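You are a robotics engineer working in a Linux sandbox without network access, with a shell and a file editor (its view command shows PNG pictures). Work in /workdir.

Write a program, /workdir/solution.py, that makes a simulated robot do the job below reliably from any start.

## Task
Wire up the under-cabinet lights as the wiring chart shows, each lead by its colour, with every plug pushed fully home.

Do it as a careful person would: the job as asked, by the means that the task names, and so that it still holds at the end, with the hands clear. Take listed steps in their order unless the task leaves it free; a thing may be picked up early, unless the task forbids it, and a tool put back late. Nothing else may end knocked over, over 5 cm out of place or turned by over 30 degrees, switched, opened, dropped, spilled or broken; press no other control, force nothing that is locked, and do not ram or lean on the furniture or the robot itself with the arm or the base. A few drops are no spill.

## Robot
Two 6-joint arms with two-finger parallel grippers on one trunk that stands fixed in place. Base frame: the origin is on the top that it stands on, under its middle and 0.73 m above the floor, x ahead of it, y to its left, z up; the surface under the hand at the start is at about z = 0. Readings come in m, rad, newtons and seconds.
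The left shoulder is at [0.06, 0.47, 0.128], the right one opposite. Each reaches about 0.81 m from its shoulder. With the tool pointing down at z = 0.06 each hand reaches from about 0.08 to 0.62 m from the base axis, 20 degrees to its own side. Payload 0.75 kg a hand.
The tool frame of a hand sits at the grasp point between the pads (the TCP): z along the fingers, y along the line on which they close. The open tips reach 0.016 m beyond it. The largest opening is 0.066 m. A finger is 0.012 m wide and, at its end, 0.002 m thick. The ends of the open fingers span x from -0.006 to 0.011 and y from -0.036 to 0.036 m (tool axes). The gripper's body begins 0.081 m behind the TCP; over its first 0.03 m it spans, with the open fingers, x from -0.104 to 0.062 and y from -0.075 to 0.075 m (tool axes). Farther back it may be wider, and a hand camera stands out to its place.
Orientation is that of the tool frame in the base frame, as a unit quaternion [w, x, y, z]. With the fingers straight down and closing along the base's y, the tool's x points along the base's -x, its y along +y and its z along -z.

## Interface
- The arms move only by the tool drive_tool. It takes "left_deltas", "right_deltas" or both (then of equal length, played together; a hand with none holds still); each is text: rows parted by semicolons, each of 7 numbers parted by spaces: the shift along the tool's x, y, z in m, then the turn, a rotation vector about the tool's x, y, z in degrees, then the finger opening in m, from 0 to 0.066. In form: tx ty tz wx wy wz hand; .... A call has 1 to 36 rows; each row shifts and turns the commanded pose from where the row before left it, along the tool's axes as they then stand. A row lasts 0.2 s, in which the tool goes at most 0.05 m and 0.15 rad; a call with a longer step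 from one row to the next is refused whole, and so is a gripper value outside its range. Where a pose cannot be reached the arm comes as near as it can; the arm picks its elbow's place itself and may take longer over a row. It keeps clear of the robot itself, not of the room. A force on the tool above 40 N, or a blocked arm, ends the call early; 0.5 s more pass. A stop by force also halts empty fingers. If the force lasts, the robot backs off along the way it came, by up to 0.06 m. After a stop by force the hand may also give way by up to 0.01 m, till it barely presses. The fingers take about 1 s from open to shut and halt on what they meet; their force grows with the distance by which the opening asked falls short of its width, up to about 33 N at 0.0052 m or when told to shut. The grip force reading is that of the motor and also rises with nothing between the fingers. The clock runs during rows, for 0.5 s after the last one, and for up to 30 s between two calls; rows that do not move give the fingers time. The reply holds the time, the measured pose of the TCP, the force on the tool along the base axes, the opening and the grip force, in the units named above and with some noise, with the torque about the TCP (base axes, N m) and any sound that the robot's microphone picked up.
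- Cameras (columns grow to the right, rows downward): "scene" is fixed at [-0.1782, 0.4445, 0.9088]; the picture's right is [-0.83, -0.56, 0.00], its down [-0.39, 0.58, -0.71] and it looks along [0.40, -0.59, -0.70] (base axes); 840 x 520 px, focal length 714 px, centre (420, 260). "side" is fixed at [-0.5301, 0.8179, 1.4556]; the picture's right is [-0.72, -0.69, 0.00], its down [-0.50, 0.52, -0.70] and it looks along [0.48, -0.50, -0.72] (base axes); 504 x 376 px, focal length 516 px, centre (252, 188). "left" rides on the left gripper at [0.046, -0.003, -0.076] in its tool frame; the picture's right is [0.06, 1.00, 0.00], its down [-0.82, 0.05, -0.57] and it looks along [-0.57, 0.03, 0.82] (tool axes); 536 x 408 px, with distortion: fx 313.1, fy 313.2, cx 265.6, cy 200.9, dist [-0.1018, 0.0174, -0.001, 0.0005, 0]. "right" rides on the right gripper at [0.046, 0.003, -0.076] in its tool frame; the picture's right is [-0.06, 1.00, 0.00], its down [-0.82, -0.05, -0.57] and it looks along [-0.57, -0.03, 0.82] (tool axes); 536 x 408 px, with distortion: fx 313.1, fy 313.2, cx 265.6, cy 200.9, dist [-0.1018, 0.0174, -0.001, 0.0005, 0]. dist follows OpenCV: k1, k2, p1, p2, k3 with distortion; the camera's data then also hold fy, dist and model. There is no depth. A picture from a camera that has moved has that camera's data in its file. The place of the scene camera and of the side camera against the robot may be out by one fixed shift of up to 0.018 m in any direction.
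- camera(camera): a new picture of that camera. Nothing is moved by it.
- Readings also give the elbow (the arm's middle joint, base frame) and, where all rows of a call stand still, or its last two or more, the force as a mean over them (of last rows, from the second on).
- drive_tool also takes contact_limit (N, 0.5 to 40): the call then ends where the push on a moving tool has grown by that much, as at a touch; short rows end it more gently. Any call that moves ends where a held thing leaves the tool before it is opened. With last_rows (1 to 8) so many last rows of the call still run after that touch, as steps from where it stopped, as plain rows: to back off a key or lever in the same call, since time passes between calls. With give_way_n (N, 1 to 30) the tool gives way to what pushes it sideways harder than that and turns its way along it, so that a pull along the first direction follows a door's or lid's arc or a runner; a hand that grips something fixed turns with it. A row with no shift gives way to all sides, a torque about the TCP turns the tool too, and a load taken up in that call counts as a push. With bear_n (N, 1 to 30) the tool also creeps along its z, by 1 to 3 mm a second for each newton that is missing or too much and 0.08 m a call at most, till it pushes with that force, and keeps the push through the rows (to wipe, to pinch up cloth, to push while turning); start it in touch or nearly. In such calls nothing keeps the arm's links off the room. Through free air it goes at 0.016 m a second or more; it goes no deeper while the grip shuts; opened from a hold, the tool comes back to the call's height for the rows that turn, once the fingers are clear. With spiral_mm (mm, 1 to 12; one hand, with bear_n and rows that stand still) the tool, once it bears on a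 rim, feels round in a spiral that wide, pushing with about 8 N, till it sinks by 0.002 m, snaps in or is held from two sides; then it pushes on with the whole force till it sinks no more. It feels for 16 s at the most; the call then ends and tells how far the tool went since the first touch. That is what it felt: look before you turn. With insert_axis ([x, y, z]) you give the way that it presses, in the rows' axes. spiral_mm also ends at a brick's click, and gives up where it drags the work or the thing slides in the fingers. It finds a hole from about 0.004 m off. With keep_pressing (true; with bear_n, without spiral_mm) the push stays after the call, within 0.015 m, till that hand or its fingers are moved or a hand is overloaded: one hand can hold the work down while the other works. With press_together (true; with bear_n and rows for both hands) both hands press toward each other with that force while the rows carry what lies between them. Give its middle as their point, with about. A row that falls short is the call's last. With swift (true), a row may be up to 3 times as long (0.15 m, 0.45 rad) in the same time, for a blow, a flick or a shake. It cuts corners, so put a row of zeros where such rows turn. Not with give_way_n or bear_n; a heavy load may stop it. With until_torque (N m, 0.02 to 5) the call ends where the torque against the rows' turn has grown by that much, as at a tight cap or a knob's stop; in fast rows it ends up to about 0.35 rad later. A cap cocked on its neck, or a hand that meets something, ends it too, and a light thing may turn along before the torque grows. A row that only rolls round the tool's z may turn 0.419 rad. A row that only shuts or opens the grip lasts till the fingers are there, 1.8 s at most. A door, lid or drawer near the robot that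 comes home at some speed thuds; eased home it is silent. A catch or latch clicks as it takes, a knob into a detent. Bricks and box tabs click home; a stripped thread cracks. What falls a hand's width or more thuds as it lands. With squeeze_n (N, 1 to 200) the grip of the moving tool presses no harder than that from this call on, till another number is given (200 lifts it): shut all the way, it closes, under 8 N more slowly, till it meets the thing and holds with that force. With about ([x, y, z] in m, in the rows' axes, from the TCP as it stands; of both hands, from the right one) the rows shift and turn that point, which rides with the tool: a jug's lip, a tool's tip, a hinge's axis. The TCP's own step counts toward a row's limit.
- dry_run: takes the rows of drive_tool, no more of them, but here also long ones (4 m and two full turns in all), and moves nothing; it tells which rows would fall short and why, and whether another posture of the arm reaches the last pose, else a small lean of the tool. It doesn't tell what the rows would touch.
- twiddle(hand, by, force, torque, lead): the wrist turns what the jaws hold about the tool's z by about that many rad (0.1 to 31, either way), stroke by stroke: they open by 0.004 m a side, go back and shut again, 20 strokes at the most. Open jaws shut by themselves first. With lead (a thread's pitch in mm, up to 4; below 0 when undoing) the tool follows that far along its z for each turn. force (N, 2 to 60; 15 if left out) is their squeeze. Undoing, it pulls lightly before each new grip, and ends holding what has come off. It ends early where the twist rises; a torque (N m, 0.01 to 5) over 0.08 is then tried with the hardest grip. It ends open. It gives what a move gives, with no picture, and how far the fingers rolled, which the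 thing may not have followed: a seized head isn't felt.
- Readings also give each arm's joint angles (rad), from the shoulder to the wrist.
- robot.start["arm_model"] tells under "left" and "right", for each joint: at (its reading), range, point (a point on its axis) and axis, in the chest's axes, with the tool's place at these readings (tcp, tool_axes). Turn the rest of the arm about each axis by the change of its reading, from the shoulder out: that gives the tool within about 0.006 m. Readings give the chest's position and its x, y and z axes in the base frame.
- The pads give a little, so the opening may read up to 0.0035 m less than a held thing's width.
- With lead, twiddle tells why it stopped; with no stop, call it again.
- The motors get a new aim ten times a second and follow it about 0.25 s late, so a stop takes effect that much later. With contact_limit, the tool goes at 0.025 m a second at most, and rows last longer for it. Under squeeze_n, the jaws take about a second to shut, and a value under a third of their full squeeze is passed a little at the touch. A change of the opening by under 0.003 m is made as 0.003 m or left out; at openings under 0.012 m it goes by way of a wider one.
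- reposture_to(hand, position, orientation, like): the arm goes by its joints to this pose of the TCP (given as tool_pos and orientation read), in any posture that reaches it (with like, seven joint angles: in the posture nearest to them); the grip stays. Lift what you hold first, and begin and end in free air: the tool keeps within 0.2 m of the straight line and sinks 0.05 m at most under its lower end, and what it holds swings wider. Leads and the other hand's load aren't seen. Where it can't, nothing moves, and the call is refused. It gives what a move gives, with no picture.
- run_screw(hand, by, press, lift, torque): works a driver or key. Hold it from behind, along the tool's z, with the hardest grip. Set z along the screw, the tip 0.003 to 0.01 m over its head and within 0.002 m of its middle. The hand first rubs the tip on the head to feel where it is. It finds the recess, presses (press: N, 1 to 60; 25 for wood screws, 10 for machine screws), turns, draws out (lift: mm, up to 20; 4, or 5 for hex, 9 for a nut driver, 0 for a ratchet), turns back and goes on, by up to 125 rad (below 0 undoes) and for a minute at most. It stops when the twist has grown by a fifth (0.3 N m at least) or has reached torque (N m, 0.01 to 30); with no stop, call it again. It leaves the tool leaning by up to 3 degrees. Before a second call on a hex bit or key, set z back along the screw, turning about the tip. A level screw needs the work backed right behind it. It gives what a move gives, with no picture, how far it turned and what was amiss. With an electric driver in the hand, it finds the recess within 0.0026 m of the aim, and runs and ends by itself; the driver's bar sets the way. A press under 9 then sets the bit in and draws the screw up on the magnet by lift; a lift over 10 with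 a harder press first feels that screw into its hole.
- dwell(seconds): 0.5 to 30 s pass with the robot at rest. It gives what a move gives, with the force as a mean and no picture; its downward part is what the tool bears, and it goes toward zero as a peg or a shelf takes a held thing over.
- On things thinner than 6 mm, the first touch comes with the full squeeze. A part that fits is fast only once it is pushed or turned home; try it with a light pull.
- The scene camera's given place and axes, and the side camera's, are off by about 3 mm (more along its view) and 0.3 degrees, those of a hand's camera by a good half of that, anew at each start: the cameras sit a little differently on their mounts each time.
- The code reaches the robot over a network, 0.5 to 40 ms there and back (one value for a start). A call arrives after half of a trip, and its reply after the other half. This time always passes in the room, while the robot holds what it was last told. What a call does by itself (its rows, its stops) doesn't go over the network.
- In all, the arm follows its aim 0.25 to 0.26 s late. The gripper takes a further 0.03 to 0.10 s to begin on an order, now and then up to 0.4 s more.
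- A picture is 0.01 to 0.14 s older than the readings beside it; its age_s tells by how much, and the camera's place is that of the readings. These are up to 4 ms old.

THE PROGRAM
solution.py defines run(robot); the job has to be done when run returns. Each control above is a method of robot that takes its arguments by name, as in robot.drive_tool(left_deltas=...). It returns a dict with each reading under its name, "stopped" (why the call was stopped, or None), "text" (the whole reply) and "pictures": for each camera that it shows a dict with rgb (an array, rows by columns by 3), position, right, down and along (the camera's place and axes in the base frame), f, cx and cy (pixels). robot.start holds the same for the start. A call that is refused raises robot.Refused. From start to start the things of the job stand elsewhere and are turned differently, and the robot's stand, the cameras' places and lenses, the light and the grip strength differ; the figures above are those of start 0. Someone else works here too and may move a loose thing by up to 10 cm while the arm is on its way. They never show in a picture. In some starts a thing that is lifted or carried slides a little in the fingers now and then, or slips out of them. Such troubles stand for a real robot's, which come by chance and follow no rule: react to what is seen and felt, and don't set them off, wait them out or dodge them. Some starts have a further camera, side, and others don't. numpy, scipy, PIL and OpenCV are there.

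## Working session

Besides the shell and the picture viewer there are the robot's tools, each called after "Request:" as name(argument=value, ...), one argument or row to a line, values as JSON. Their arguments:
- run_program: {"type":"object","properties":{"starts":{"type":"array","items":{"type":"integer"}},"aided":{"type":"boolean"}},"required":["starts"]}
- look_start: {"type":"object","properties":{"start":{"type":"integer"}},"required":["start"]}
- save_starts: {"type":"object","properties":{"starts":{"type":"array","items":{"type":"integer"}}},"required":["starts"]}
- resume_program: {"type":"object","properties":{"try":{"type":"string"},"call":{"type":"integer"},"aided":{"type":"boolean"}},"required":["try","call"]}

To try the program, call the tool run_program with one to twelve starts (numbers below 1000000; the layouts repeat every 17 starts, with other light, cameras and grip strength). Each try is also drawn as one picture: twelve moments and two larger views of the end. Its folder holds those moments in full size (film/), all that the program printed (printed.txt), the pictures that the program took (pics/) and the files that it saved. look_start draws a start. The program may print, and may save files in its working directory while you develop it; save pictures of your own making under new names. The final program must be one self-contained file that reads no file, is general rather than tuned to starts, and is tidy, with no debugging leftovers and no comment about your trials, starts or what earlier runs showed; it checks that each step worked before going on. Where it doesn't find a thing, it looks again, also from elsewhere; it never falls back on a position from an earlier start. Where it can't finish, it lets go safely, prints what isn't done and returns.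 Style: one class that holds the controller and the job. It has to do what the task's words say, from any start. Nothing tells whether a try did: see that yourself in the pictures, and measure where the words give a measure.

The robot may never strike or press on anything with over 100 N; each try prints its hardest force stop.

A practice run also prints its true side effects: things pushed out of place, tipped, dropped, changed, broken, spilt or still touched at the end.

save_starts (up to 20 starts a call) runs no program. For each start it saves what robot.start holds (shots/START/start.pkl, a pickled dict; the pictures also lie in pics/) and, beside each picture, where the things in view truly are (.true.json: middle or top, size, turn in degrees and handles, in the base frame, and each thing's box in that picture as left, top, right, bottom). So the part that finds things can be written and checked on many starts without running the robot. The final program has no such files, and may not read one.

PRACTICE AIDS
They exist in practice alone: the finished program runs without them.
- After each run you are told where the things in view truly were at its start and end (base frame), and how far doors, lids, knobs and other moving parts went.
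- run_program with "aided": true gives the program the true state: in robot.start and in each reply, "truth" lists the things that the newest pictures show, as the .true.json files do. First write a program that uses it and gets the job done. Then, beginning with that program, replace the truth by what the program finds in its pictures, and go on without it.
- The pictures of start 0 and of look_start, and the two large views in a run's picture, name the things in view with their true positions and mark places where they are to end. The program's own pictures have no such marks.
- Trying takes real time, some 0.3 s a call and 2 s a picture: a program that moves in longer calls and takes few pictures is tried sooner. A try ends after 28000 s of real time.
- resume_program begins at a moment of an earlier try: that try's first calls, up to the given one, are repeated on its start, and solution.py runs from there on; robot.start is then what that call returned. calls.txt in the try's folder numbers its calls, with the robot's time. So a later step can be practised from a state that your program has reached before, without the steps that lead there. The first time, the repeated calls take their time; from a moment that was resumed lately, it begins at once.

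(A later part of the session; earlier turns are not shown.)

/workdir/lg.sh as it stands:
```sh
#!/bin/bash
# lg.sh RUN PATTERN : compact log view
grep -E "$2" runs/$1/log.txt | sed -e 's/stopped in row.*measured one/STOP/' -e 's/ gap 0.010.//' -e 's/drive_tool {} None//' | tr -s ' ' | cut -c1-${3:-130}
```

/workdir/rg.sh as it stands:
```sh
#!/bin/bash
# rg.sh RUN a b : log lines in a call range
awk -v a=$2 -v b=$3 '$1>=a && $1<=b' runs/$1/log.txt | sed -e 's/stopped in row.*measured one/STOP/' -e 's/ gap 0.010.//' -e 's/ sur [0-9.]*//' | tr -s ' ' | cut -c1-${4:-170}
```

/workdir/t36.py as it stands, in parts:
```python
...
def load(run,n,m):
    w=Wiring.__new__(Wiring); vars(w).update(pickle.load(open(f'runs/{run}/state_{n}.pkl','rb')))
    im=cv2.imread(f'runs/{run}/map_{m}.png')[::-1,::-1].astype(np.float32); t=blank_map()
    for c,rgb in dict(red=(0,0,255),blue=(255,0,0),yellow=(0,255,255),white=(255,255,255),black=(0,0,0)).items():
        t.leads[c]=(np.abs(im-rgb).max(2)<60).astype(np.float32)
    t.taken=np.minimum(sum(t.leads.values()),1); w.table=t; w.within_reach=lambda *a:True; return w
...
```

```bash
cd /workdir; python3 - <<'E'
import pickle,glob,numpy as np
np.set_printoptions(precision=3,suppress=True)
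for r in sorted(glob.glob('runs/01[03]_start*')):
    f=open(r+'/calls_000.pkl','rb'); s=pickle.load(f)[2]
    print(r[5:],s['left_tool_pos'],s['right_tool_pos'],s['left_elbow'],list(s['pictures']))
f=open('runs/013_start122/calls_000.pkl','rb')
for i in range(5):
    n,k,o=pickle.load(f); print(n,o['left_tool_pos'],o['right_tool_pos'])
E
./lg.sh 013_start134 "PLAN|SURVEY" 200 | sed -n 1,60p
```

```text
010_start102 [0.3955, 0.4708, 0.2032] [0.2844, -0.4271, 0.3384] [0.1, 0.4701, 0.431] ['scene', 'right', 'left', 'side']
010_start103 [0.397, 0.4699, 0.2799] [0.2883, -0.3477, 0.2856] [0.103, 0.47, 0.431] ['scene', 'right', 'left', 'side']
010_start104 [0.3968, 0.469, 0.2853] [0.2788, -0.412, 0.291] [0.105, 0.4699, 0.431] ['scene', 'right', 'left', 'side']
010_start106 [0.3957, 0.4707, 0.2035] [0.3052, -0.4191, 0.3228] [0.1002, 0.4701, 0.431] ['scene', 'right', 'left', 'side']
010_start109 [0.3954, 0.4696, 0.2031] [0.2712, -0.3181, 0.3537] [0.1001, 0.47, 0.431] ['scene', 'right', 'left', 'side']
010_start111 [0.3956, 0.4706, 0.2036] [0.2814, -0.3101, 0.3487] [0.0989, 0.47, 0.431] ['scene', 'right', 'left', 'side']
010_start112 [0.3957, 0.47, 0.2033] [0.3438, -0.3958, 0.323] [0.1, 0.47, 0.431] ['scene', 'right', 'left', 'side']
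010_start113 [0.3968, 0.4709, 0.2811] [0.3271, -0.3674, 0.2861] [0.1041, 0.4701, 0.4312] ['scene', 'right', 'left', 'side']
010_start114 [0.395, 0.4694, 0.203] [0.2602, -0.3269, 0.345] [0.0998, 0.47, 0.431] ['scene', 'right', 'left', 'side']
010_start115 [0.3952, 0.4704, 0.2033] [0.2629, -0.3246, 0.3535] [0.1, 0.4701, 0.4309] ['scene', 'right', 'left', 'side']
010_start116 [0.3952, 0.4695, 0.2033] [0.3097, -0.4284, 0.3494] [0.0999, 0.47, 0.4309] ['scene', 'right', 'left', 'side']
010_start117 [0.3972, 0.4695, 0.3024] [0.3039, -0.3527, 0.3074] [0.109, 0.4701, 0.4299] ['scene', 'right', 'left', 'side']
013_start119 [0.3955, 0.4709, 0.2037] [0.2606, -0.3271, 0.3573] [0.099, 0.4699, 0.431] ['scene', 'right', 'left', 'side']
013_start120 [0.3957, 0.4697, 0.2032] [0.3095, -0.3204, 0.319] [0.1, 0.4701, 0.431] ['scene', 'right', 'left', 'side']
013_start121 [0.3962, 0.4692, 0.2613] [0.3985, -0.4436, 0.2675] [0.101, 0.47, 0.431] ['scene', 'right', 'left', 'side']
013_start122 [0.2882, 0.0027, 0.2314] [0.3424, -0.4274, 0.2672] [0.1731, 0.2399, 0.295] ['scene', 'right', 'left', 'side']
013_start124 [0.3966, 0.4701, 0.2604] [0.356, -0.372, 0.2655] [0.1009, 0.47, 0.431] ['scene', 'right', 'left', 'side']
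013_start126 [0.3971, 0.4692, 0.2866] [0.3859, -0.4003, 0.2926] [0.1051, 0.4699, 0.431] ['scene', 'right', 'left', 'side']
013_start127 [0.395, 0.4708, 0.2027] [0.2829, -0.3084, 0.3145] [0.1001, 0.4701, 0.4311] ['scene', 'right', 'left', 'side']
013_start129 [0.3975, 0.4698, 0.3055] [0.2938, -0.339, 0.3118] [0.1102, 0.4699, 0.43] ['scene', 'right', 'left', 'side']
013_start131 [0.3947, 0.4695, 0.2031] [0.2466, -0.3705, 0.3315] [0.099, 0.4699, 0.431] ['scene', 'right', 'left', 'side']
013_start132 [0.3952, 0.4705, 0.2033] [0.2788, -0.3983, 0.352] [0.1, 0.4701, 0.4309] ['scene', 'right', 'left', 'side']
013_start134 [0.3969, 0.4696, 0.2668] [0.2732, -0.3982, 0.2714] [0.101, 0.4698, 0.4311] ['scene', 'right', 'left', 'side']
013_start135 [0.3957, 0.4695, 0.2034] [0.2564, -0.3311, 0.3397] [0.1001, 0.47, 0.431] ['scene', 'right', 'left', 'side']
start [0.2882, 0.0027, 0.2314] [0.3424, -0.4274, 0.2672]
drive_tool [0.2879, 0.0034, 0.2341] [0.3685, -0.2814, 0.2156]
16 SURVEY bla(-72,102,-18)0.86 bla(-55,152,-18)0.83 blu(-57,11,-36)0.88 blu(-26,53,-36)0.84 red(-46,-259,-24)0.88 red(-24,-209,-27)0.87 whi(-158,218,15)0.79 whi(-172,267,15)0.77 yel(-101,-91,30)0.88 y
64 SURVEY bla(-56,152,-18)0.88 bla(-71,102,-18)0.83 blu(-57,11,-36)0.88 blu(-25,53,-33)0.84 red(-114,-161,-27)0.86 red(-130,-203,-30)0.77 whi(-159,217,15)0.79 whi(-171,267,12)0.56 yel(-217,-92,-33)0.8
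94 SURVEY bla(-190,87,12)0.78 bla(-186,124,3)0.77 blu(-228,7,9)0.91 blu(-205,73,0)0.91 red(-114,-161,-27)0.87 red(-134,-199,-30)0.56 whi(-158,217,15)0.79 whi(-173,267,15)0.51 yel(-217,-92,-33)0.86 yel
96 PLAN red (-113,-161,-24) right tilt 25 [-4.0 0.0 13.1] cost 0.0 crowd 0.0 0/0 0/0 0/0 0/0 0/0
98 PLAN red (-113,-161,-25) right tilt 25 [-4.0 0.0 13.1] cost 0.0 crowd 0.0 0/0 0/0 0/0 0/0 0/0
160 SURVEY bla(-190,87,12)0.77 bla(-186,124,3)0.76 blu(-205,73,0)0.90 blu(-199,22,0)0.81 red(-130,-188,-69)0.82 whi(-158,218,15)0.78 whi(-171,267,12)0.51 yel(-155,-61,-45)0.75 yel(-180,-50,-66)0.63
162 PLAN red (-130,-188,-69) right tilt 20 [-2.8 0.0 12.9] cost 0.3 crowd 0.1 0/0 0/1 0/0 0/1 0/0
164 PLAN red (-130,-187,-70) right tilt 20 [-2.8 0.0 12.9] cost 0.3 crowd 0.1 0/0 0/1 0/0 0/1 0/0
204 SURVEY bla(-189,87,12)0.78 bla(-186,124,3)0.76 blu(-205,73,0)0.91 blu(-198,22,3)0.88 whi(-158,218,15)0.78 whi(-173,267,15)0.50 yel(-107,-97,-39)0.76 yel(-82,-80,0)0.73
206 PLAN yellow (-83,-81,0) right tilt 20 [0.2 0.0 12.9] cost 0.4 crowd 0.0 1/2 2/5 0/0 12/13 0/0
208 PLAN yellow (-83,-80,2) right tilt 15 [1.4 0.0 12.7] cost 0.6 crowd 0.0 1/2 2/5 0/0 12/13 0/0
263 SURVEY bla(-189,87,12)0.78 bla(-186,124,3)0.76 blu(-205,73,0)0.90 blu(-198,22,3)0.87 whi(-158,218,15)0.79 whi(-171,267,12)0.49 yel(-22,-33,-24)0.65
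265 PLAN yellow (-23,-35,-27) none 2/0 0/0 7/0 1/0 15/0
288 SURVEY bla(-186,124,3)0.78 bla(-190,87,12)0.77 blu(-205,73,0)0.90 blu(-198,22,3)0.87 whi(-158,217,15)0.79 whi(-173,267,15)0.46 yel(-26,-40,-30)0.84
290 PLAN yellow (-28,-41,-27) none 68/57 68/48 68/66 66/37 68/68
316 SURVEY bla(-189,87,12)0.76 bla(-190,124,3)0.64 blu(-205,73,0)0.89 blu(-198,26,0)0.81 whi(-158,217,15)0.79 whi(-172,267,15)0.78 yel(-75,-38,18)0.86
318 PLAN yellow (-76,-39,15) right tilt 20 [-2.8 0.0 12.9] cost 0.8 crowd 0.5 3/1 2/1 4/0 2/1 4/0
320 PLAN yellow (-75,-37,16) right tilt 20 [-2.8 0.0 12.9] cost 0.7 crowd 0.5 3/1 2/1 4/0 2/1 4/0
331 SURVEY bla(-190,87,12)0.77 bla(-186,124,3)0.76 blu(-205,73,0)0.90 blu(-198,26,0)0.81 whi(-158,217,15)0.79 whi(-173,267,15)0.52 yel(-75,-38,18)0.86
333 PLAN yellow (-76,-39,15) right tilt 20 [-2.8 0.0 12.9] cost 0.5 crowd 0.2 2/0 1/0 2/0 1/0 2/0
335 PLAN yellow (-75,-38,16) right tilt 20 [-2.8 0.0 12.9] cost 0.4 crowd 0.2 2/0 1/0 2/0 1/0 2/0
346 SURVEY bla(-190,87,12)0.79 bla(-186,124,3)0.76 blu(-205,73,0)0.90 blu(-198,26,0)0.81 whi(-158,217,15)0.79 whi(-173,267,15)0.55 yel(-74,-39,15)0.85
348 PLAN yellow (-76,-38,18) right tilt 20 [-2.8 0.0 12.9] cost 0.4 crowd 0.1 0/1 0/1 1/0 0/1 1/0
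371 SURVEY bla(-189,87,12)0.77 bla(-186,124,3)0.76 blu(-205,73,0)0.89 blu(-199,25,0)0.88 whi(-158,218,15)0.79 whi(-173,267,15)0.51 yel(-93,-53,30)0.77
373 PLAN yellow (-94,-53,27) right tilt 15 [-1.6 0.0 12.7] cost 0.4 crowd 0.0 0/0 0/0 0/0 0/0 0/0
375 PLAN yellow (-93,-51,28) right tilt 15 [-1.6 0.0 12.7] cost 0.4 crowd 0.0 0/0 0/0 0/0 0/0 0/0
386 SURVEY bla(-189,87,12)0.78 bla(-186,124,3)0.77 blu(-205,73,0)0.90 blu(-199,24,0)0.86 whi(-159,217,15)0.79 whi(-173,267,15)0.54 yel(-165,-105,-72)0.73
388 PLAN yellow (-166,-104,-75) right tilt 20 [-2.8 0.0 12.9] cost 0.8 crowd 0.6 5/0 4/0 5/0 3/0 5/0
390 PLAN yellow (-166,-105,-76) right tilt 20 [-2.8 0.0 12.9] cost 0.8 crowd 0.6 5/0 4/0 5/0 3/0 5/0
401 SURVEY bla(-186,126,6)0.77 bla(-191,88,18)0.68 blu(-205,73,0)0.91 blu(-199,25,0)0.89 whi(-159,217,15)0.79 whi(-173,267,15)0.54 yel(-93,-53,24)0.77
403 PLAN yellow (-94,-53,27) right tilt 15 [-1.6 0.0 12.7] cost 0.4 crowd 0.0 0/0 0/0 0/0 0/0 0/0
405 PLAN yellow (-93,-51,27) right tilt 15 [-1.6 0.0 12.7] cost 0.4 crowd 0.0 0/0 0/0 0/0 0/0 0/0
416 SURVEY bla(-189,87,12)0.77 bla(-186,124,3)0.76 blu(-199,25,0)0.89 blu(-205,73,0)0.89 whi(-159,217,15)0.79 whi(-173,267,15)0.56 yel(-92,-55,24)0.72
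418 PLAN yellow (-93,-55,24) right tilt 15 [-1.6 0.0 12.7] cost 0.4 crowd 0.0 0/0 0/0 0/0 0/0 0/0
442 SURVEY bla(-189,87,12)0.78 bla(-186,124,3)0.76 blu(-205,73,0)0.89 blu(-193,47,6)0.87 whi(-159,217,15)0.80 whi(-173,267,15)0.50 yel(-200,-118,-30)0.94
444 PLAN yellow (-200,-116,-39) right tilt 20 [-2.8 0.0 12.9] cost 0.3 crowd 0.1 0/0 0/0 0/0 0/0 0/0
446 PLAN yellow (-199,-117,-37) right tilt 20 [-2.8 0.0 12.9] cost 0.3 crowd 0.1 0/0 0/0 0/0 0/0 0/0
480 SURVEY bla(-190,87,12)0.77 bla(-186,124,3)0.76 blu(-205,73,0)0.90 blu(-193,47,6)0.88 whi(-159,217,15)0.79 whi(-173,267,15)0.56
482 PLAN blue (-193,47,6) right tilt 25 [-4.0 0.0 13.1] cost 0.0 crowd 0.0 0/0 0/0 0/0 0/0 0/0
484 PLAN blue (-192,47,6) right tilt 25 [-4.0 0.0 13.1] cost 0.0 crowd 0.0 0/0 0/0 0/0 0/0 0/0
543 SURVEY bla(-192,113,48)0.71 bla(-175,95,60)0.61 blu(-173,78,54)0.91 whi(-158,218,15)0.78 whi(-171,267,12)0.53
545 PLAN blue (-173,77,54) right tilt 20 [-10.0 0.0 16.4] cost 4.6 crowd 4.0 48/29 44/29 44/28 36/19 38/28
593 SURVEY bla(-258,9,60)0.71 bla(-245,-51,78)0.57 blu(-233,-16,66)0.65 whi(-158,217,15)0.79 whi(-173,267,15)0.48
595 PLAN blue (-232,-14,66) right tilt 20 [2.0 0.0 16.4] cost 5.7 crowd 4.9 53/34 54/36 47/32 47/32 37/27
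642 SURVEY bla(-175,-151,-96)0.60 bla(-181,-129,93)0.59 blu(-200,-63,102)0.89 whi(-159,217,15)0.79 whi(-173,267,15)0.54
644 PLAN blue (-200,-63,102) right tilt 25 [-11.7 0.0 16.6] cost 6.0 crowd 5.8 59/36 56/35 59/35 51/30 55/32
693 SURVEY bla(-295,43,87)0.67 bla(-279,56,117)0.62 blu(-261,46,96)0.90 whi(-158,218,15)0.78 whi(-171,267,12)0.48
695 PLAN blue (-260,47,93) right tilt 25 [-11.7 0.0 16.6] cost 7.0 crowd 6.6 57/42 54/40 59/45 49/38 59/43
719 SURVEY bla(-244,38,165)0.72 bla(-208,103,159)0.70 blu(-179,111,114)0.87 whi(-158,217,15)0.79 whi(-173,267,15)0.53
721 PLAN blue (-179,111,114) right tilt 25 [0.3 0.0 16.6] cost 2.2 crowd 1.9 48/31 58/47 36/16 64/53 24/5
767 SURVEY bla(-291,10,165)0.68 bla(-290,-11,147)0.67 blu(-261,20,111)0.88 whi(-159,217,15)0.79 whi(-173,267,15)0.51
769 PLAN blue (-261,22,111) right tilt 25 [0.3 0.0 16.6] cost 1.2 crowd 1.0 33/26 46/45 20/9 54/53 9/1
771 PLAN blue (-259,21,110) right tilt 25 [0.3 0.0 16.6] cost 1.2 crowd 1.0 33/26 46/45 20/9 54/53 9/1
836 SURVEY bla(-285,2,162)0.71 bla(-297,-20,150)0.69 whi(-158,217,15)0.79 whi(-173,267,15)0.55
876 SURVEY bla(-284,-1,147)0.64 bla(-297,-22,153)0.61 whi(-230,222,-6)0.75 whi(-237,259,-18)0.73
878 PLAN black (-283,0,153) right tilt 30 [-11.3 0.0 13.1] cost 3.1 crowd 0.7 16/0 12/0 17/0 6/0 17/0
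880 PLAN black (-279,-3,149) right tilt 30 [-11.3 0.0 13.1] cost 3.1 crowd 0.7 16/0 12/0 17/0 6/0 17/0
951 SURVEY bla(-139,57,-105)0.70 whi(-231,223,-3)0.62 whi(-238,259,-18)0.49
953 PLAN black (-138,57,-102) right tilt 25 [0.3 0.0 16.6] cost 2.3 crowd 1.0 32/14 37/25 23/2 38/26 14/0
955 PLAN black (-135,58,-99) right tilt 25 [0.3 0.0 16.6] cost 2.2 crowd 1.0 32/14 37/25 23/2 38/26 14/0Traceback (most recent call last):
  File "<stdin>", line 8, in <module>
KeyError: 'left_tool_pos'
```

View /workdir/runs/013_start134/film.png

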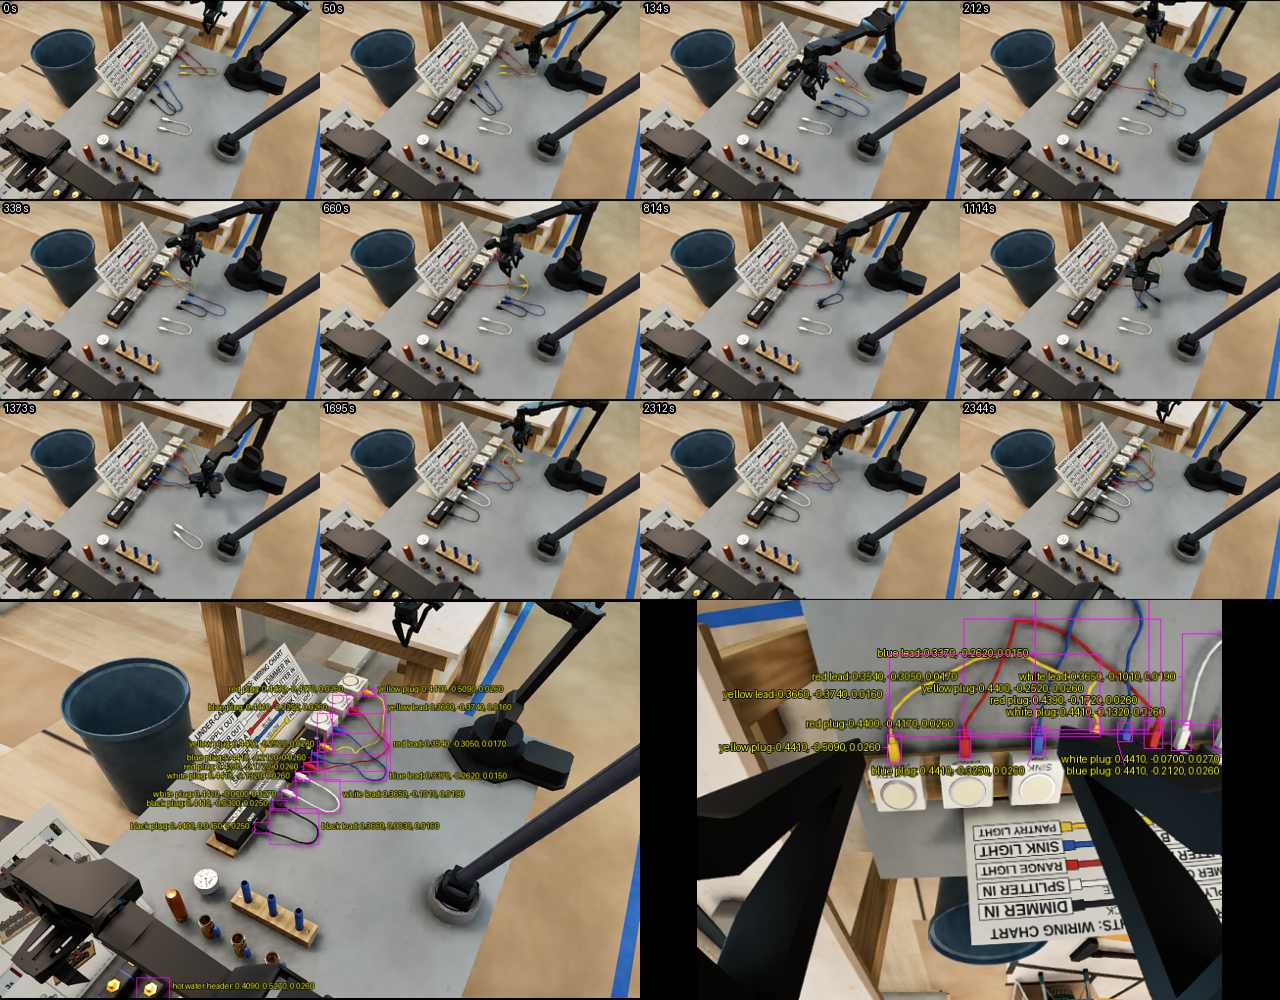

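```bash
cd /workdir; cat maps.py; ls runs/013_start134/map_* | tr '\n' ' ' | sed 's/runs.013_start134.//g'; python3 maps.py 013_start134 0 445 0.55
```

```text
# maps.py RUN [first last [scale]] : sheet of the survey maps
import cv2,numpy as np,glob,sys
a,b=(int(sys.argv[2]),int(sys.argv[3])) if len(sys.argv)>3 else (0,9999); sc=float(sys.argv[4]) if len(sys.argv)>4 else .5
fs=[f for f in sorted(glob.glob(f'runs/{sys.argv[1]}/map_*')) if a<=int(f.split('_')[-2])<=b]; ims=[]
for f in fs:
    im=cv2.resize(cv2.imread(f)[:380,40:870],None,fx=sc,fy=sc,interpolation=cv2.INTER_AREA); cv2.putText(im,f[-10:-4],(5,20),0,.5,(0,255,255),1); ims.append(im)
c=min(len(ims),max(1,int(1300/ims[0].shape[1])))
while len(ims)%c: ims.append(0*ims[0])
cv2.imwrite('v/s.png',np.vstack([np.hstack(ims[i:i+c]) for i in range(0,len(ims),c)]))
map_0016_s.png map_0035_d.png map_0064_s.png map_0067_d.png map_0094_s.png map_0160_s.png map_0204_s.png map_0263_s.png map_0268_d.png map_0288_s.png map_0293_d.png map_0316_s.png map_0331_s.png map_0346_s.png map_0351_d.png map_0371_s.png map_0386_s.png map_0401_s.png map_0416_s.png map_0421_d.png map_0442_s.png map_0480_s.png map_0543_s.png map_0548_d.png map_0593_s.png map_0598_d.png map_0642_s.png map_0647_d.png map_0693_s.png map_0698_d.png map_0719_s.png map_0724_d.png map_0767_s.png map_0836_s.png map_0839_d.png map_0876_s.png map_0951_s.png map_0995_s.png map_1035_s.png map_1099_s.png map_1105_d.png map_1131_s.png map_1137_d.png map_1160_s.png map_1167_d.png map_1186_s.png map_1193_d.png map_1212_s.png map_1219_d.png map_1239_s.png map_1246_d.png map_1264_s.png map_1271_d.png map_1290_s.png map_1297_d.png map_1316_s.png map_1323_d.png map_1342_s.png map_1349_d.png map_1370_s.png map_1377_d.png map_1395_s.png map_1402_d.png map_1421_s.png map_1428_d.png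 map_1447_s.png map_1454_d.png map_1472_s.png map_1479_d.png map_1499_s.png map_1505_s.png map_1512_d.png map_1530_s.png map_1543_s.png map_1651_s.png 
```

View /workdir/v/s.png

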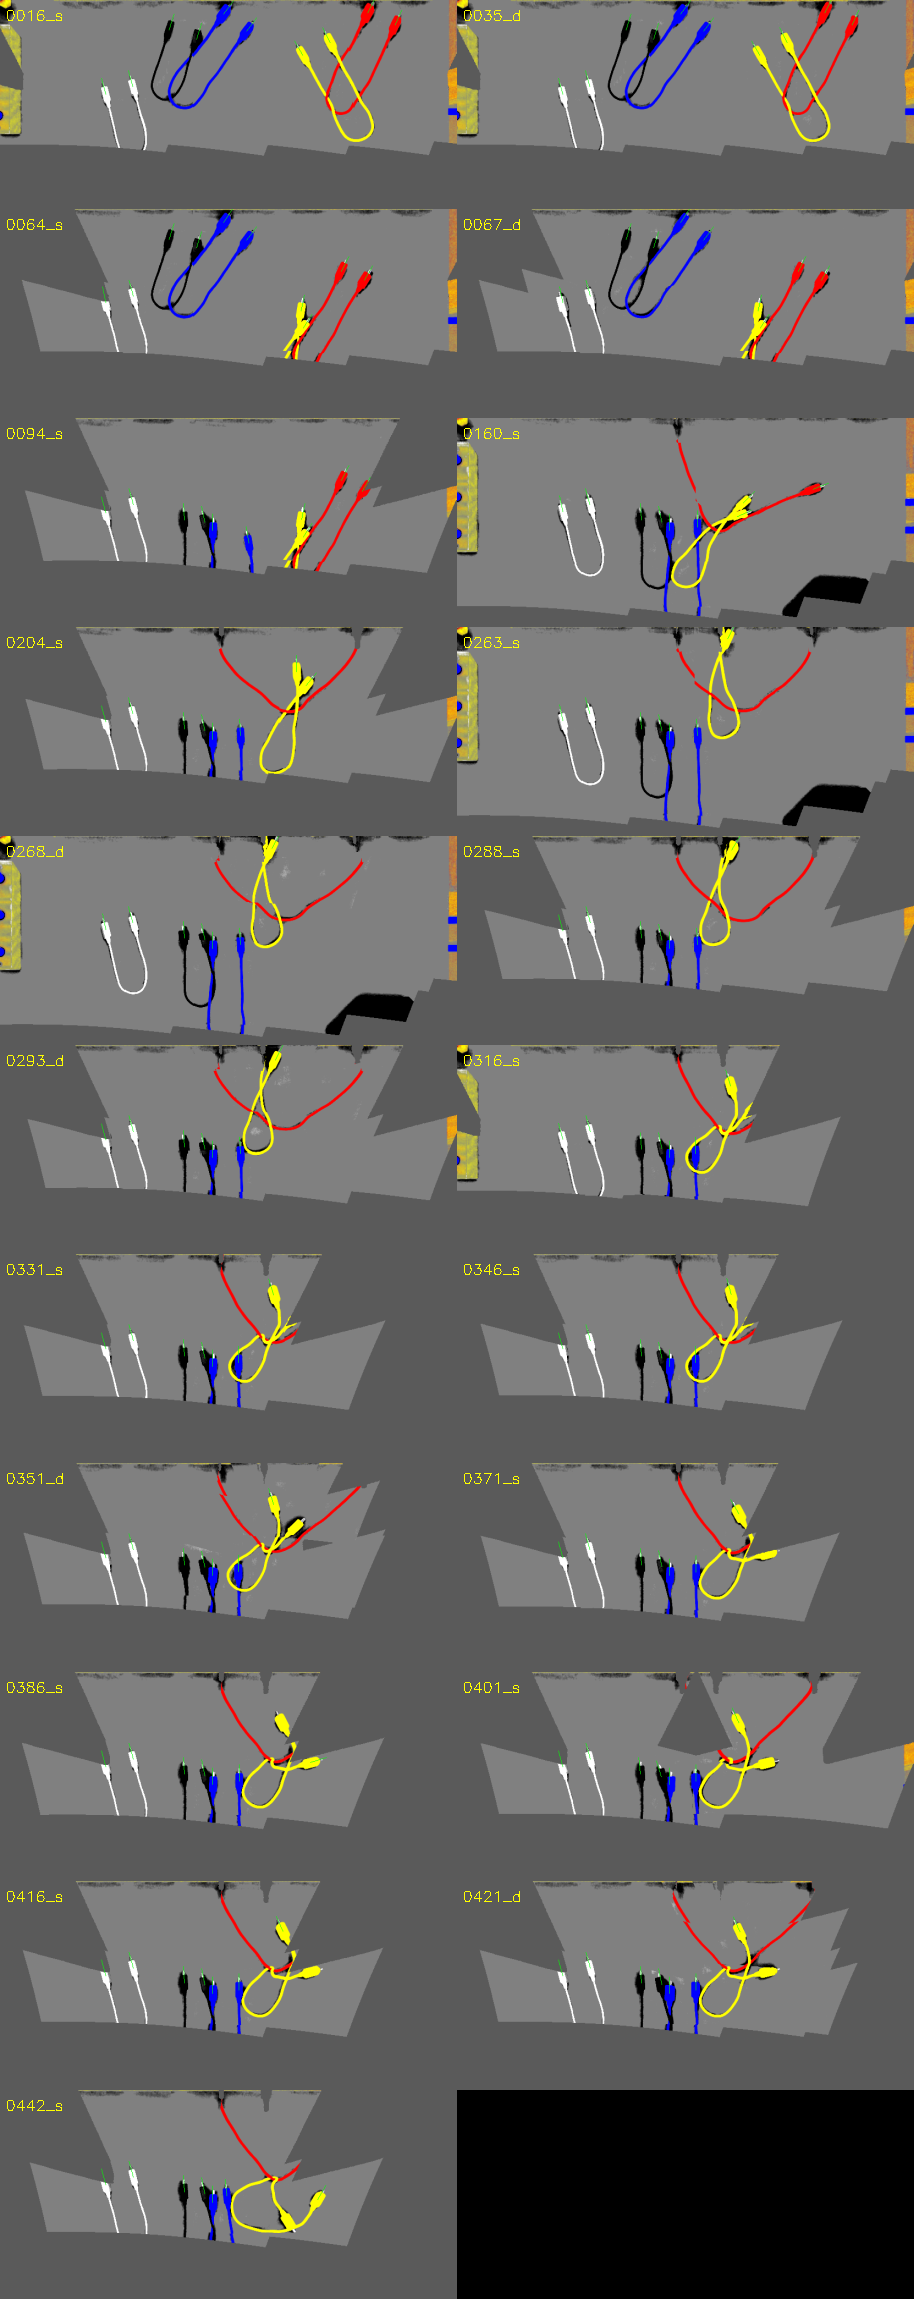

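```bash
cd /workdir; ./rg.sh 013_start134 268 316 200 | grep -v "^[0-9]* look" | cut -c1-190; echo ......; ./rg.sh 013_start134 1105 1131 200 | cut -c1-190; grep -n "call 11[12]" runs/013_start134/log.txt | cut -c1-400 | head -8
```

```text
268 DRAW yellow (-23,-35,-27) cable 111 ideal 60 [-58.0 -18.7 16.0] -> [-235.4 -33.6 16.0] right tilt 0 [-3.7 0.0 10.0] cost 0.3 crowd 0.3
269 move r to [-58.0 -18.7 56.0] err [0.0 -0.3 1.7] F [2.6 0.9 4.1] gap 0.0304 sag [4.7 -9.4 6.3 2.1 -8.6 0.1]
270 move r to [-58.0 -18.7 28.0] err [0.6 -0.0 -0.3] F [0.9 0.9 3.2] gap 0.0304 sag [5.1 -9.2 5.2 2.6 -5.2 -0.9]
271 move r to [-58.0 -18.7 22.0] err [-0.2 -0.4 -0.0] F [0.4 0.6 2.4] gap 0.0304 sag [5.7 -7.7 2.6 1.9 -2.5 0.2]
272 move r to [-58.0 -18.7 19.0] err [-1.2 -0.1 -0.8] F [-6. -4.6 1.3] gap 0.0304 sag [5.7 -7.7 2.6 1.9 -2.5 0.2]
273 move r to [-58.0 -18.7 17.5] err [-1.0 0.3 -0.1] F [-9.1 -4.3 2.8] gap 0.0302 sag [5.7 -7.7 2.6 1.9 -2.5 0.2]
274 move r to [-58.0 -18.7 16.0] err [0.8 0.7 1.2] F [1.6 2. 8.3] gap 0.0303 sag [5.7 -7.7 2.6 1.9 -2.5 0.2]
275 move r to [-58.0 -18.7 14.5] err [0.8 0.7 2.7] F [-0.5 0.3 10.6] gap 0.0303 sag [5.7 -7.7 2.6 1.9 -2.5 0.2]
277 haul [-58.0 -21.0 24.5] lag [9.4 -34.7 -8.0 -1.8 8.1 11.4] F [ 5.5 3.9 -15. ] gap 0.0004
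278 TROUBLE in follow STOP
281 move r to [-64.2 -23.8 73.7] err [-6.0 2.1 5.4] F [-0.5 -0.4 -5.2] gap 0.0243 sag [3.5 -7.1 -0.4 -3.7 -7.0 1.6]
282 move r to [-190.0 30.0 180.0] err [-1.5 2.3 3.9] F [6. 6.6 1.4] gap 0.0660 sag [-0.3 -7.4 7.7 -5.4 -14.5 -7.4]
283 RESYNC
285 move r to [-190.0 -120.0 180.0] err [-0.3 -2.0 -4.0] F [6. 3.8 1.4] gap 0.0660 sag [0.5 -4.5 -1.3 -1.3 -5.5 -2.9]
287 move r to [-190.0 180.0 180.0] err [-0.6 0.5 -8.8] F [ -5.8 -10.5 -4.2] gap 0.0660 sag [-1.5 -11.7 -7.5 1.1 -0.2 0.2]
288 SURVEY bla(-186,124,3)0.78 bla(-190,87,12)0.77 blu(-205,73,0)0.90 blu(-198,22,3)0.87 whi(-158,217,15)0.79 whi(-173,267,15)0.46 yel(-26,-40,-30)0.84
288 CHOOSE yellow (-26,-40,-30) pantry light
289 move r to [-60.0 -40.0 110.0] err [0.4 -0.9 -1.3] F [1. 0.1 3.3] gap 0.0660 sag [-0.1 -13.9 -7.3 1.4 -0.6 0.2]
290 PLAN yellow (-28,-41,-27) none 68/57 68/48 68/66 66/37 68/68
291 move r to [-129.4 3.6 130.0] err [-1.5 -0.8 -0.1] F [ 6.7 5.4 -1.6] gap 0.0660 sag [-0.1 -8.5 -14.5 0.3 4.8 1.5]
293 DRAW yellow (-28,-41,-27) cable 111 ideal 60 [-77.7 -16.9 16.0] -> [-252.6 -42.4 16.0] right tilt 0 [3.7 0.0 10.0] cost 0.2 crowd 0.2
294 move r to [-77.7 -16.9 56.0] err [1.8 -0.3 -0.4] F [1.6 0.5 4.2] gap 0.0300 sag [1.1 -12.6 -9.2 1.8 1.0 -2.0]
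295 move r to [-77.7 -16.9 28.0] err [-0.5 1.4 -0.6] F [1.4 0.4 3.4] gap 0.0300 sag [0.1 -14.4 -7.7 -1.1 0.4 -1.5]
296 move r to [-77.7 -16.9 22.0] err [-0.1 -0.4 -0.1] F [1.9 1.5 3.6] gap 0.0300 sag [-0.5 -13.3 -9.7 1.4 2.7 0.2]
297 move r to [-77.7 -16.9 19.0] err [-1.1 -0.3 -0.7] F [-0.9 -0.7 2.4] gap 0.0300 sag [-0.5 -13.3 -9.7 1.4 2.7 0.2]
298 move r to [-77.7 -16.9 17.5] err [-0.6 0.0 -0.3] F [2.3 1.7 7.6] gap 0.0297 sag [-0.5 -13.3 -9.7 1.4 2.7 0.2]
299 move r to [-77.7 -16.9 16.0] err [-0.6 0.0 1.2] F [-0.8 -2.3 9. ] gap 0.0297 sag [-0.5 -13.3 -9.7 1.4 2.7 0.2]
300 move r to [-77.7 -16.9 14.5] err [-0.5 0.1 2.6] F [-2.8 -2.3 12.6] gap 0.0294 sag [-0.5 -13.3 -9.7 1.4 2.7 0.2]
302 haul [-78.6 -16.9 30.2] lag [0.6 -26.5 -17.1 -2.4 8.2 4.6] F [ 0.9 0.2 -7.5] gap 0.0017
303 haul [-104.0 -20.5 32.9] lag [1.2 -24.8 0.5 6.8 7.0 3.0] F [ 6.6 5.4 -2.8] gap 0.0017
304 haul [-134.7 -25.6 32.1] lag [8.7 -23.9 1.4 -0.0 -1.5 10.0] F [ 7.2 5.4 -2. ] gap 0.0018
305 haul [-154.0 -31.1 36.1] lag [29.7 -17.4 13.2 4.7 11.7 -6.7] F [15.8 7.3 -2. ] gap 0.0017
306 haul [-163.7 -35.1 42.6] lag [79.9 -8.6 41.6 26.8 44.0 -19.3] F [38.9 11. -1.2] gap 0.0016
307 haul [-147.3 -31.9 21.3] lag [-3.3 -1.5 -19.8 3.8 9.7 -5.4] F [-5.3 -6.6 1. ] gap 0.0016
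307 SNAG
308 move r to [-147.3 -31.9 24.0] err [-4.2 -2.2 -2.5] F [ 7.3 6.3 -2.5] gap 0.0016 sag [1.1 -4.1 6.7 9.3 12.8 -10.0]
310 move r to [-145.6 -31.8 66.9] err [-1.7 -4.5 -3.4] F [ 6.3 3.6 -5.6] gap 0.0233 sag [5.9 -6.6 1.6 8.6 10.3 -14.0]
311 move r to [-190.0 30.0 180.0] err [-7.2 -1.7 -5.5] F [-4.7 -6.1 -3.9] gap 0.0660 sag [1.7 -10.0 -7.4 2.9 3.3 -5.0]
313 move r to [-190.0 180.0 180.0] err [-2.7 0.2 -4.3] F [ -6.3 -10.4 -4.5] gap 0.0660 sag [-0.6 -13.7 -10.8 0.8 2.5 -0.9]
315 move r to [-205.9 286.2 173.9] err [-2.4 0.5 -1.7] F [ -5.4 -13.4 -3.6] gap 0.0660 sag [-2.8 -14.7 -12.2 -0.4 2.5 -2.8]
316 SURVEY bla(-189,87,12)0.76 bla(-190,124,3)0.64 blu(-205,73,0)0.89 blu(-198,26,0)0.81 whi(-158,217,15)0.79 whi(-172,267,15)0.78 yel(-75,-38,18)0.86
316 CHOOSE yellow (-75,-38,18) pantry light
......
1105 DRAW yellow (-98,-139,-42) cable 91 ideal 60 [-128.5 -114.4 16.0] -> [-237.0 -141.2 16.0] right tilt 0 [3.7 0.0 10.0] cost 4.3 crowd 4.3
1106 move r to [-128.5 -114.4 56.0] err [1.4 -0.1 -1.0] F [ 1.2 -0.1 4.4] gap 0.0300 sag [-9.2 -17.5 -15.6 -0.8 10.2 -6.4]
1107 move r to [-128.5 -114.4 28.0] err [1.2 0.8 -0.6] F [1.6 0.7 4.1] gap 0.0300 sag [-8.0 -20.6 -13.1 -4.3 11.1 -5.9]
1108 move r to [-128.5 -114.4 22.0] err [-0.0 0.9 -0.5] F [2. 1.4 3.6] gap 0.0300 sag [-10.2 -22.5 -11.8 -3.4 10.6 -2.5]
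1109 move r to [-128.5 -114.4 19.0] err [-0.1 -0.1 -0.9] F [2.1 1. 3. ] gap 0.0300 sag [-10.2 -22.5 -11.8 -3.4 10.6 -2.5]
1110 move r to [-128.5 -114.4 17.5] err [0.1 -0.1 0.2] F [2.2 0.3 3.4] gap 0.0300 sag [-10.2 -22.5 -11.8 -3.4 10.6 -2.5]
1111 move r to [-128.5 -114.4 16.0] err [0.7 0.6 1.3] F [-1.5 -1.2 10.9] gap 0.0302 sag [-10.2 -22.5 -11.8 -3.4 10.6 -2.5]
1113 haul [-129.0 -114.6 31.5] lag [-9.6 -29.9 -23.3 -4.0 19.8 -8.0] F [ 0. -1.1 -6.3] gap 0.0021
1114 haul [-144.5 -125.9 36.6] lag [18.8 -24.4 4.7 15.9 19.3 -12.0] F [18.8 -2. -2.1] gap 0.0024
1115 TROUBLE in follow STOP
1118 move r to [-152.7 -144.0 88.1] err [0.1 -1.5 3.1] F [ 14.5 -3. -11.7] gap 0.0253 sag [0.0 -7.3 -5.8 9.0 14.4 -12.0]
1119 TROUBLE in follow STOP
1120 TROUBLE in follow STOP
1121 TROUBLE in follow STOP
1122 TROUBLE in follow STOP
1123 TROUBLE in follow STOP
1124 TROUBLE in follow STOP
1125 TROUBLE in follow STOP
1126 TROUBLE in follow STOP
1127 TROUBLE in follow STOP
1128 TROUBLE in follow STOP
1129 move r to [-190.0 -120.0 180.0] err [-3.1 -5.4 1.2] F [ 0.3 -0.1 -4.7] gap 0.0660 sag [5.4 -2.6 -8.3 13.2 5.4 -5.5]
1130 RESYNC
1131 look r 1 sh 0.84 sup 144 so 1
1131 SURVEY yel(-212,-111,-147)0.83
1131 CHOOSE yellow (-212,-111,-147) splitter C
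1214:   call 1115 drive_tool {} stopped in row 5 (right hand): the force on the tool passed its limit at 40 N (the readings are from after the stop); the commanded pose is now the measured one ['stopped in row 5 (right hand): the force on the tool passed its limit at 40 N (the readings are from after the stop); the commanded pose is now the measured one']
1217:   call 1119 drive_tool {} stopped in row 5 (right hand): the force on the tool passed its limit at 50 N (the readings are from after the stop); the commanded pose is now the measured one ['stopped in row 5 (right hand): the force on the tool passed its limit at 50 N (the readings are from after the stop); the commanded pose is now the measured one']
1219:   call 1120 drive_tool {} stopped in row 4 (right hand): the force on the tool passed its limit at 61 N (the readings are from after the stop); the commanded pose is now the measured one ['stopped in row 4 (right hand): the force on the tool passed its limit at 61 N (the readings are from after the stop); the commanded pose is now the measured one']
1221:   call 1121 drive_tool {} stopped in row 4 (right hand): the force on the tool passed its limit at 54 N (the readings are from after the stop); the commanded pose is now the measured one ['stopped in row 4 (right hand): the force on the tool passed its limit at 54 N (the readings are from after the stop); the commanded pose is now the measured one']
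1223:   call 1122 drive_tool {} stopped in row 4 (right hand): the force on the tool passed its limit at 48 N (the readings are from after the stop); the commanded pose is now the measured one ['stopped in row 4 (right hand): the force on the tool passed its limit at 48 N (the readings are from after the stop); the commanded pose is now the measured one']
1225:   call 1123 drive_tool {} stopped in row 4 (right hand): the force on the tool passed its limit at 56 N (the readings are from after the stop); the commanded pose is now the measured one ['stopped in row 4 (right hand): the force on the tool passed its limit at 56 N (the readings are from after the stop); the commanded pose is now the measured one']
1227:   call 1124 drive_tool {} stopped in row 4 (right hand): the force on the tool passed its limit at 54 N (the readings are from after the stop); the commanded pose is now the measured one ['stopped in row 4 (right hand): the force on the tool passed its limit at 54 N (the readings are from after the stop); the commanded pose is now the measured one']
1229:   call 1125 drive_tool {} stopped in row 4 (right hand): the force on the tool passed its limit at 56 N (the readings are from after the stop); the commanded pose is now the measured one ['stopped in row 4 (right hand): the force on the tool passed its limit at 56 N (the readings are from after the stop); the commanded pose is now the measured one']
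```

```bash
cd /workdir; cat lib.py; cat pv.py; python3 maps.py 013_start134 470 1200 0.45
```

```text
# dev: loads the program's sources as a module namespace
import pickle,time,sys,glob,os
exec(compile(''.join(open(_f).read() for _f in sorted(glob.glob('/workdir/src/[a-y]_*.py'))),'/workdir/solution.py','exec'))
np.set_printoptions(precision=4,suppress=True,linewidth=170)
def draw(view,res=None,scale=2,label=None,rot=True):
    im=cv2.resize(np.ascontiguousarray(view.rgb[:,:,::-1]).astype(np.uint8),None,fx=scale,fy=scale,interpolation=cv2.INTER_CUBIC)
    for r in ([] if res is None else res if isinstance(res,list) else [res]):
        for row,a in zip(r.rows,r.agree):
            p=tuple(((row[3:5]+.5)*scale-.5).round().astype(int)); cv2.circle(im,p,4 if row[7]>10 else 1,(0,255,0) if a else (0,0,255),1)
    if rot: im=np.ascontiguousarray(im[::-1,::-1])
    if label is not None: cv2.putText(im,str(label),(5,20),0,.6,(0,255,255),2)
    return im
def sheet(ims,name='v/s.png',cols=3):
    h=max(i.shape[0] for i in ims); w=max(i.shape[1] for i in ims); cols=min(cols,len(ims))
    S=np.zeros(((len(ims)+cols-1)//cols*h,cols*w,3),np.uint8)
    for k,i in enumerate(ims): S[k//cols*h:k//cols*h+i.shape[0],k%cols*w:k%cols*w+i.shape[1]]=i
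    cv2.imwrite(name,S)
def calls(run):
    L=[]
    for n in sorted(glob.glob(f'/workdir/runs/{run}/calls_*.pkl')):
        f=open(n,'rb')
        while True:
            try: L.append(pickle.load(f))
            except EOFError: break
    return L
def pic(L,i,scale=1,crop=None):
    c,p=list(L[i][2]['pictures'].items())[0]; im=p['rgb'][:,:,::-1]
    if c in('left','right'): im=im[::-1,::-1]
    if crop: im=im[crop[1]:crop[3],crop[0]:crop[2]]
    im=cv2.resize(np.ascontiguousarray(im),None,fx=scale,fy=scale,interpolation=cv2.INTER_CUBIC if scale>1 else cv2.INTER_AREA)
    cv2.putText(im,str(i),(5,20),0,.6,(0,255,255),2); return im
def replay_views(run):
    """views with poses, by running the program's look() on the logged calls"""
    L=calls(run); rb=Record(start=L[0][2]); w=Wiring(rb); w.find_rail(); V={}
    for i,e in enumerate(L):
        if 'right_tool_pos' in e[2]:
            w.now=e[2]
            for a in w.arms.values(): w.take_readings(a)
        if e[0]=='camera' and e[1]['camera'] in w.arms:
            rb.camera=lambda camera:e[2]; V[i]=w.look(w.arms[e[1]['camera']])
    return L,w,V
def views(run):
    f=open(f'/workdir/runs/{run}/views.pkl','rb'); V={}
    while True:
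        try: n,v=pickle.load(f); V[n]=v
        except EOFError: return V
def full_view(L,V,i):
    v=make_view(L[i][2]['pictures'][V[i].arm]); v.pose=V[i].pose; return v
# python3 pv.py RUN "range(a,b)" scale cols [crop]
from lib import *
L=calls(sys.argv[1]); sel=eval(sys.argv[2]); sc=float(sys.argv[3]); cols=int(sys.argv[4]); crop=eval(sys.argv[5]) if len(sys.argv)>5 else None
I=[i for i in sel if 0<i<len(L) and L[i][0]=='camera']; print(I)
sheet([pic(L,i,sc,crop) for i in I],cols=cols)
```

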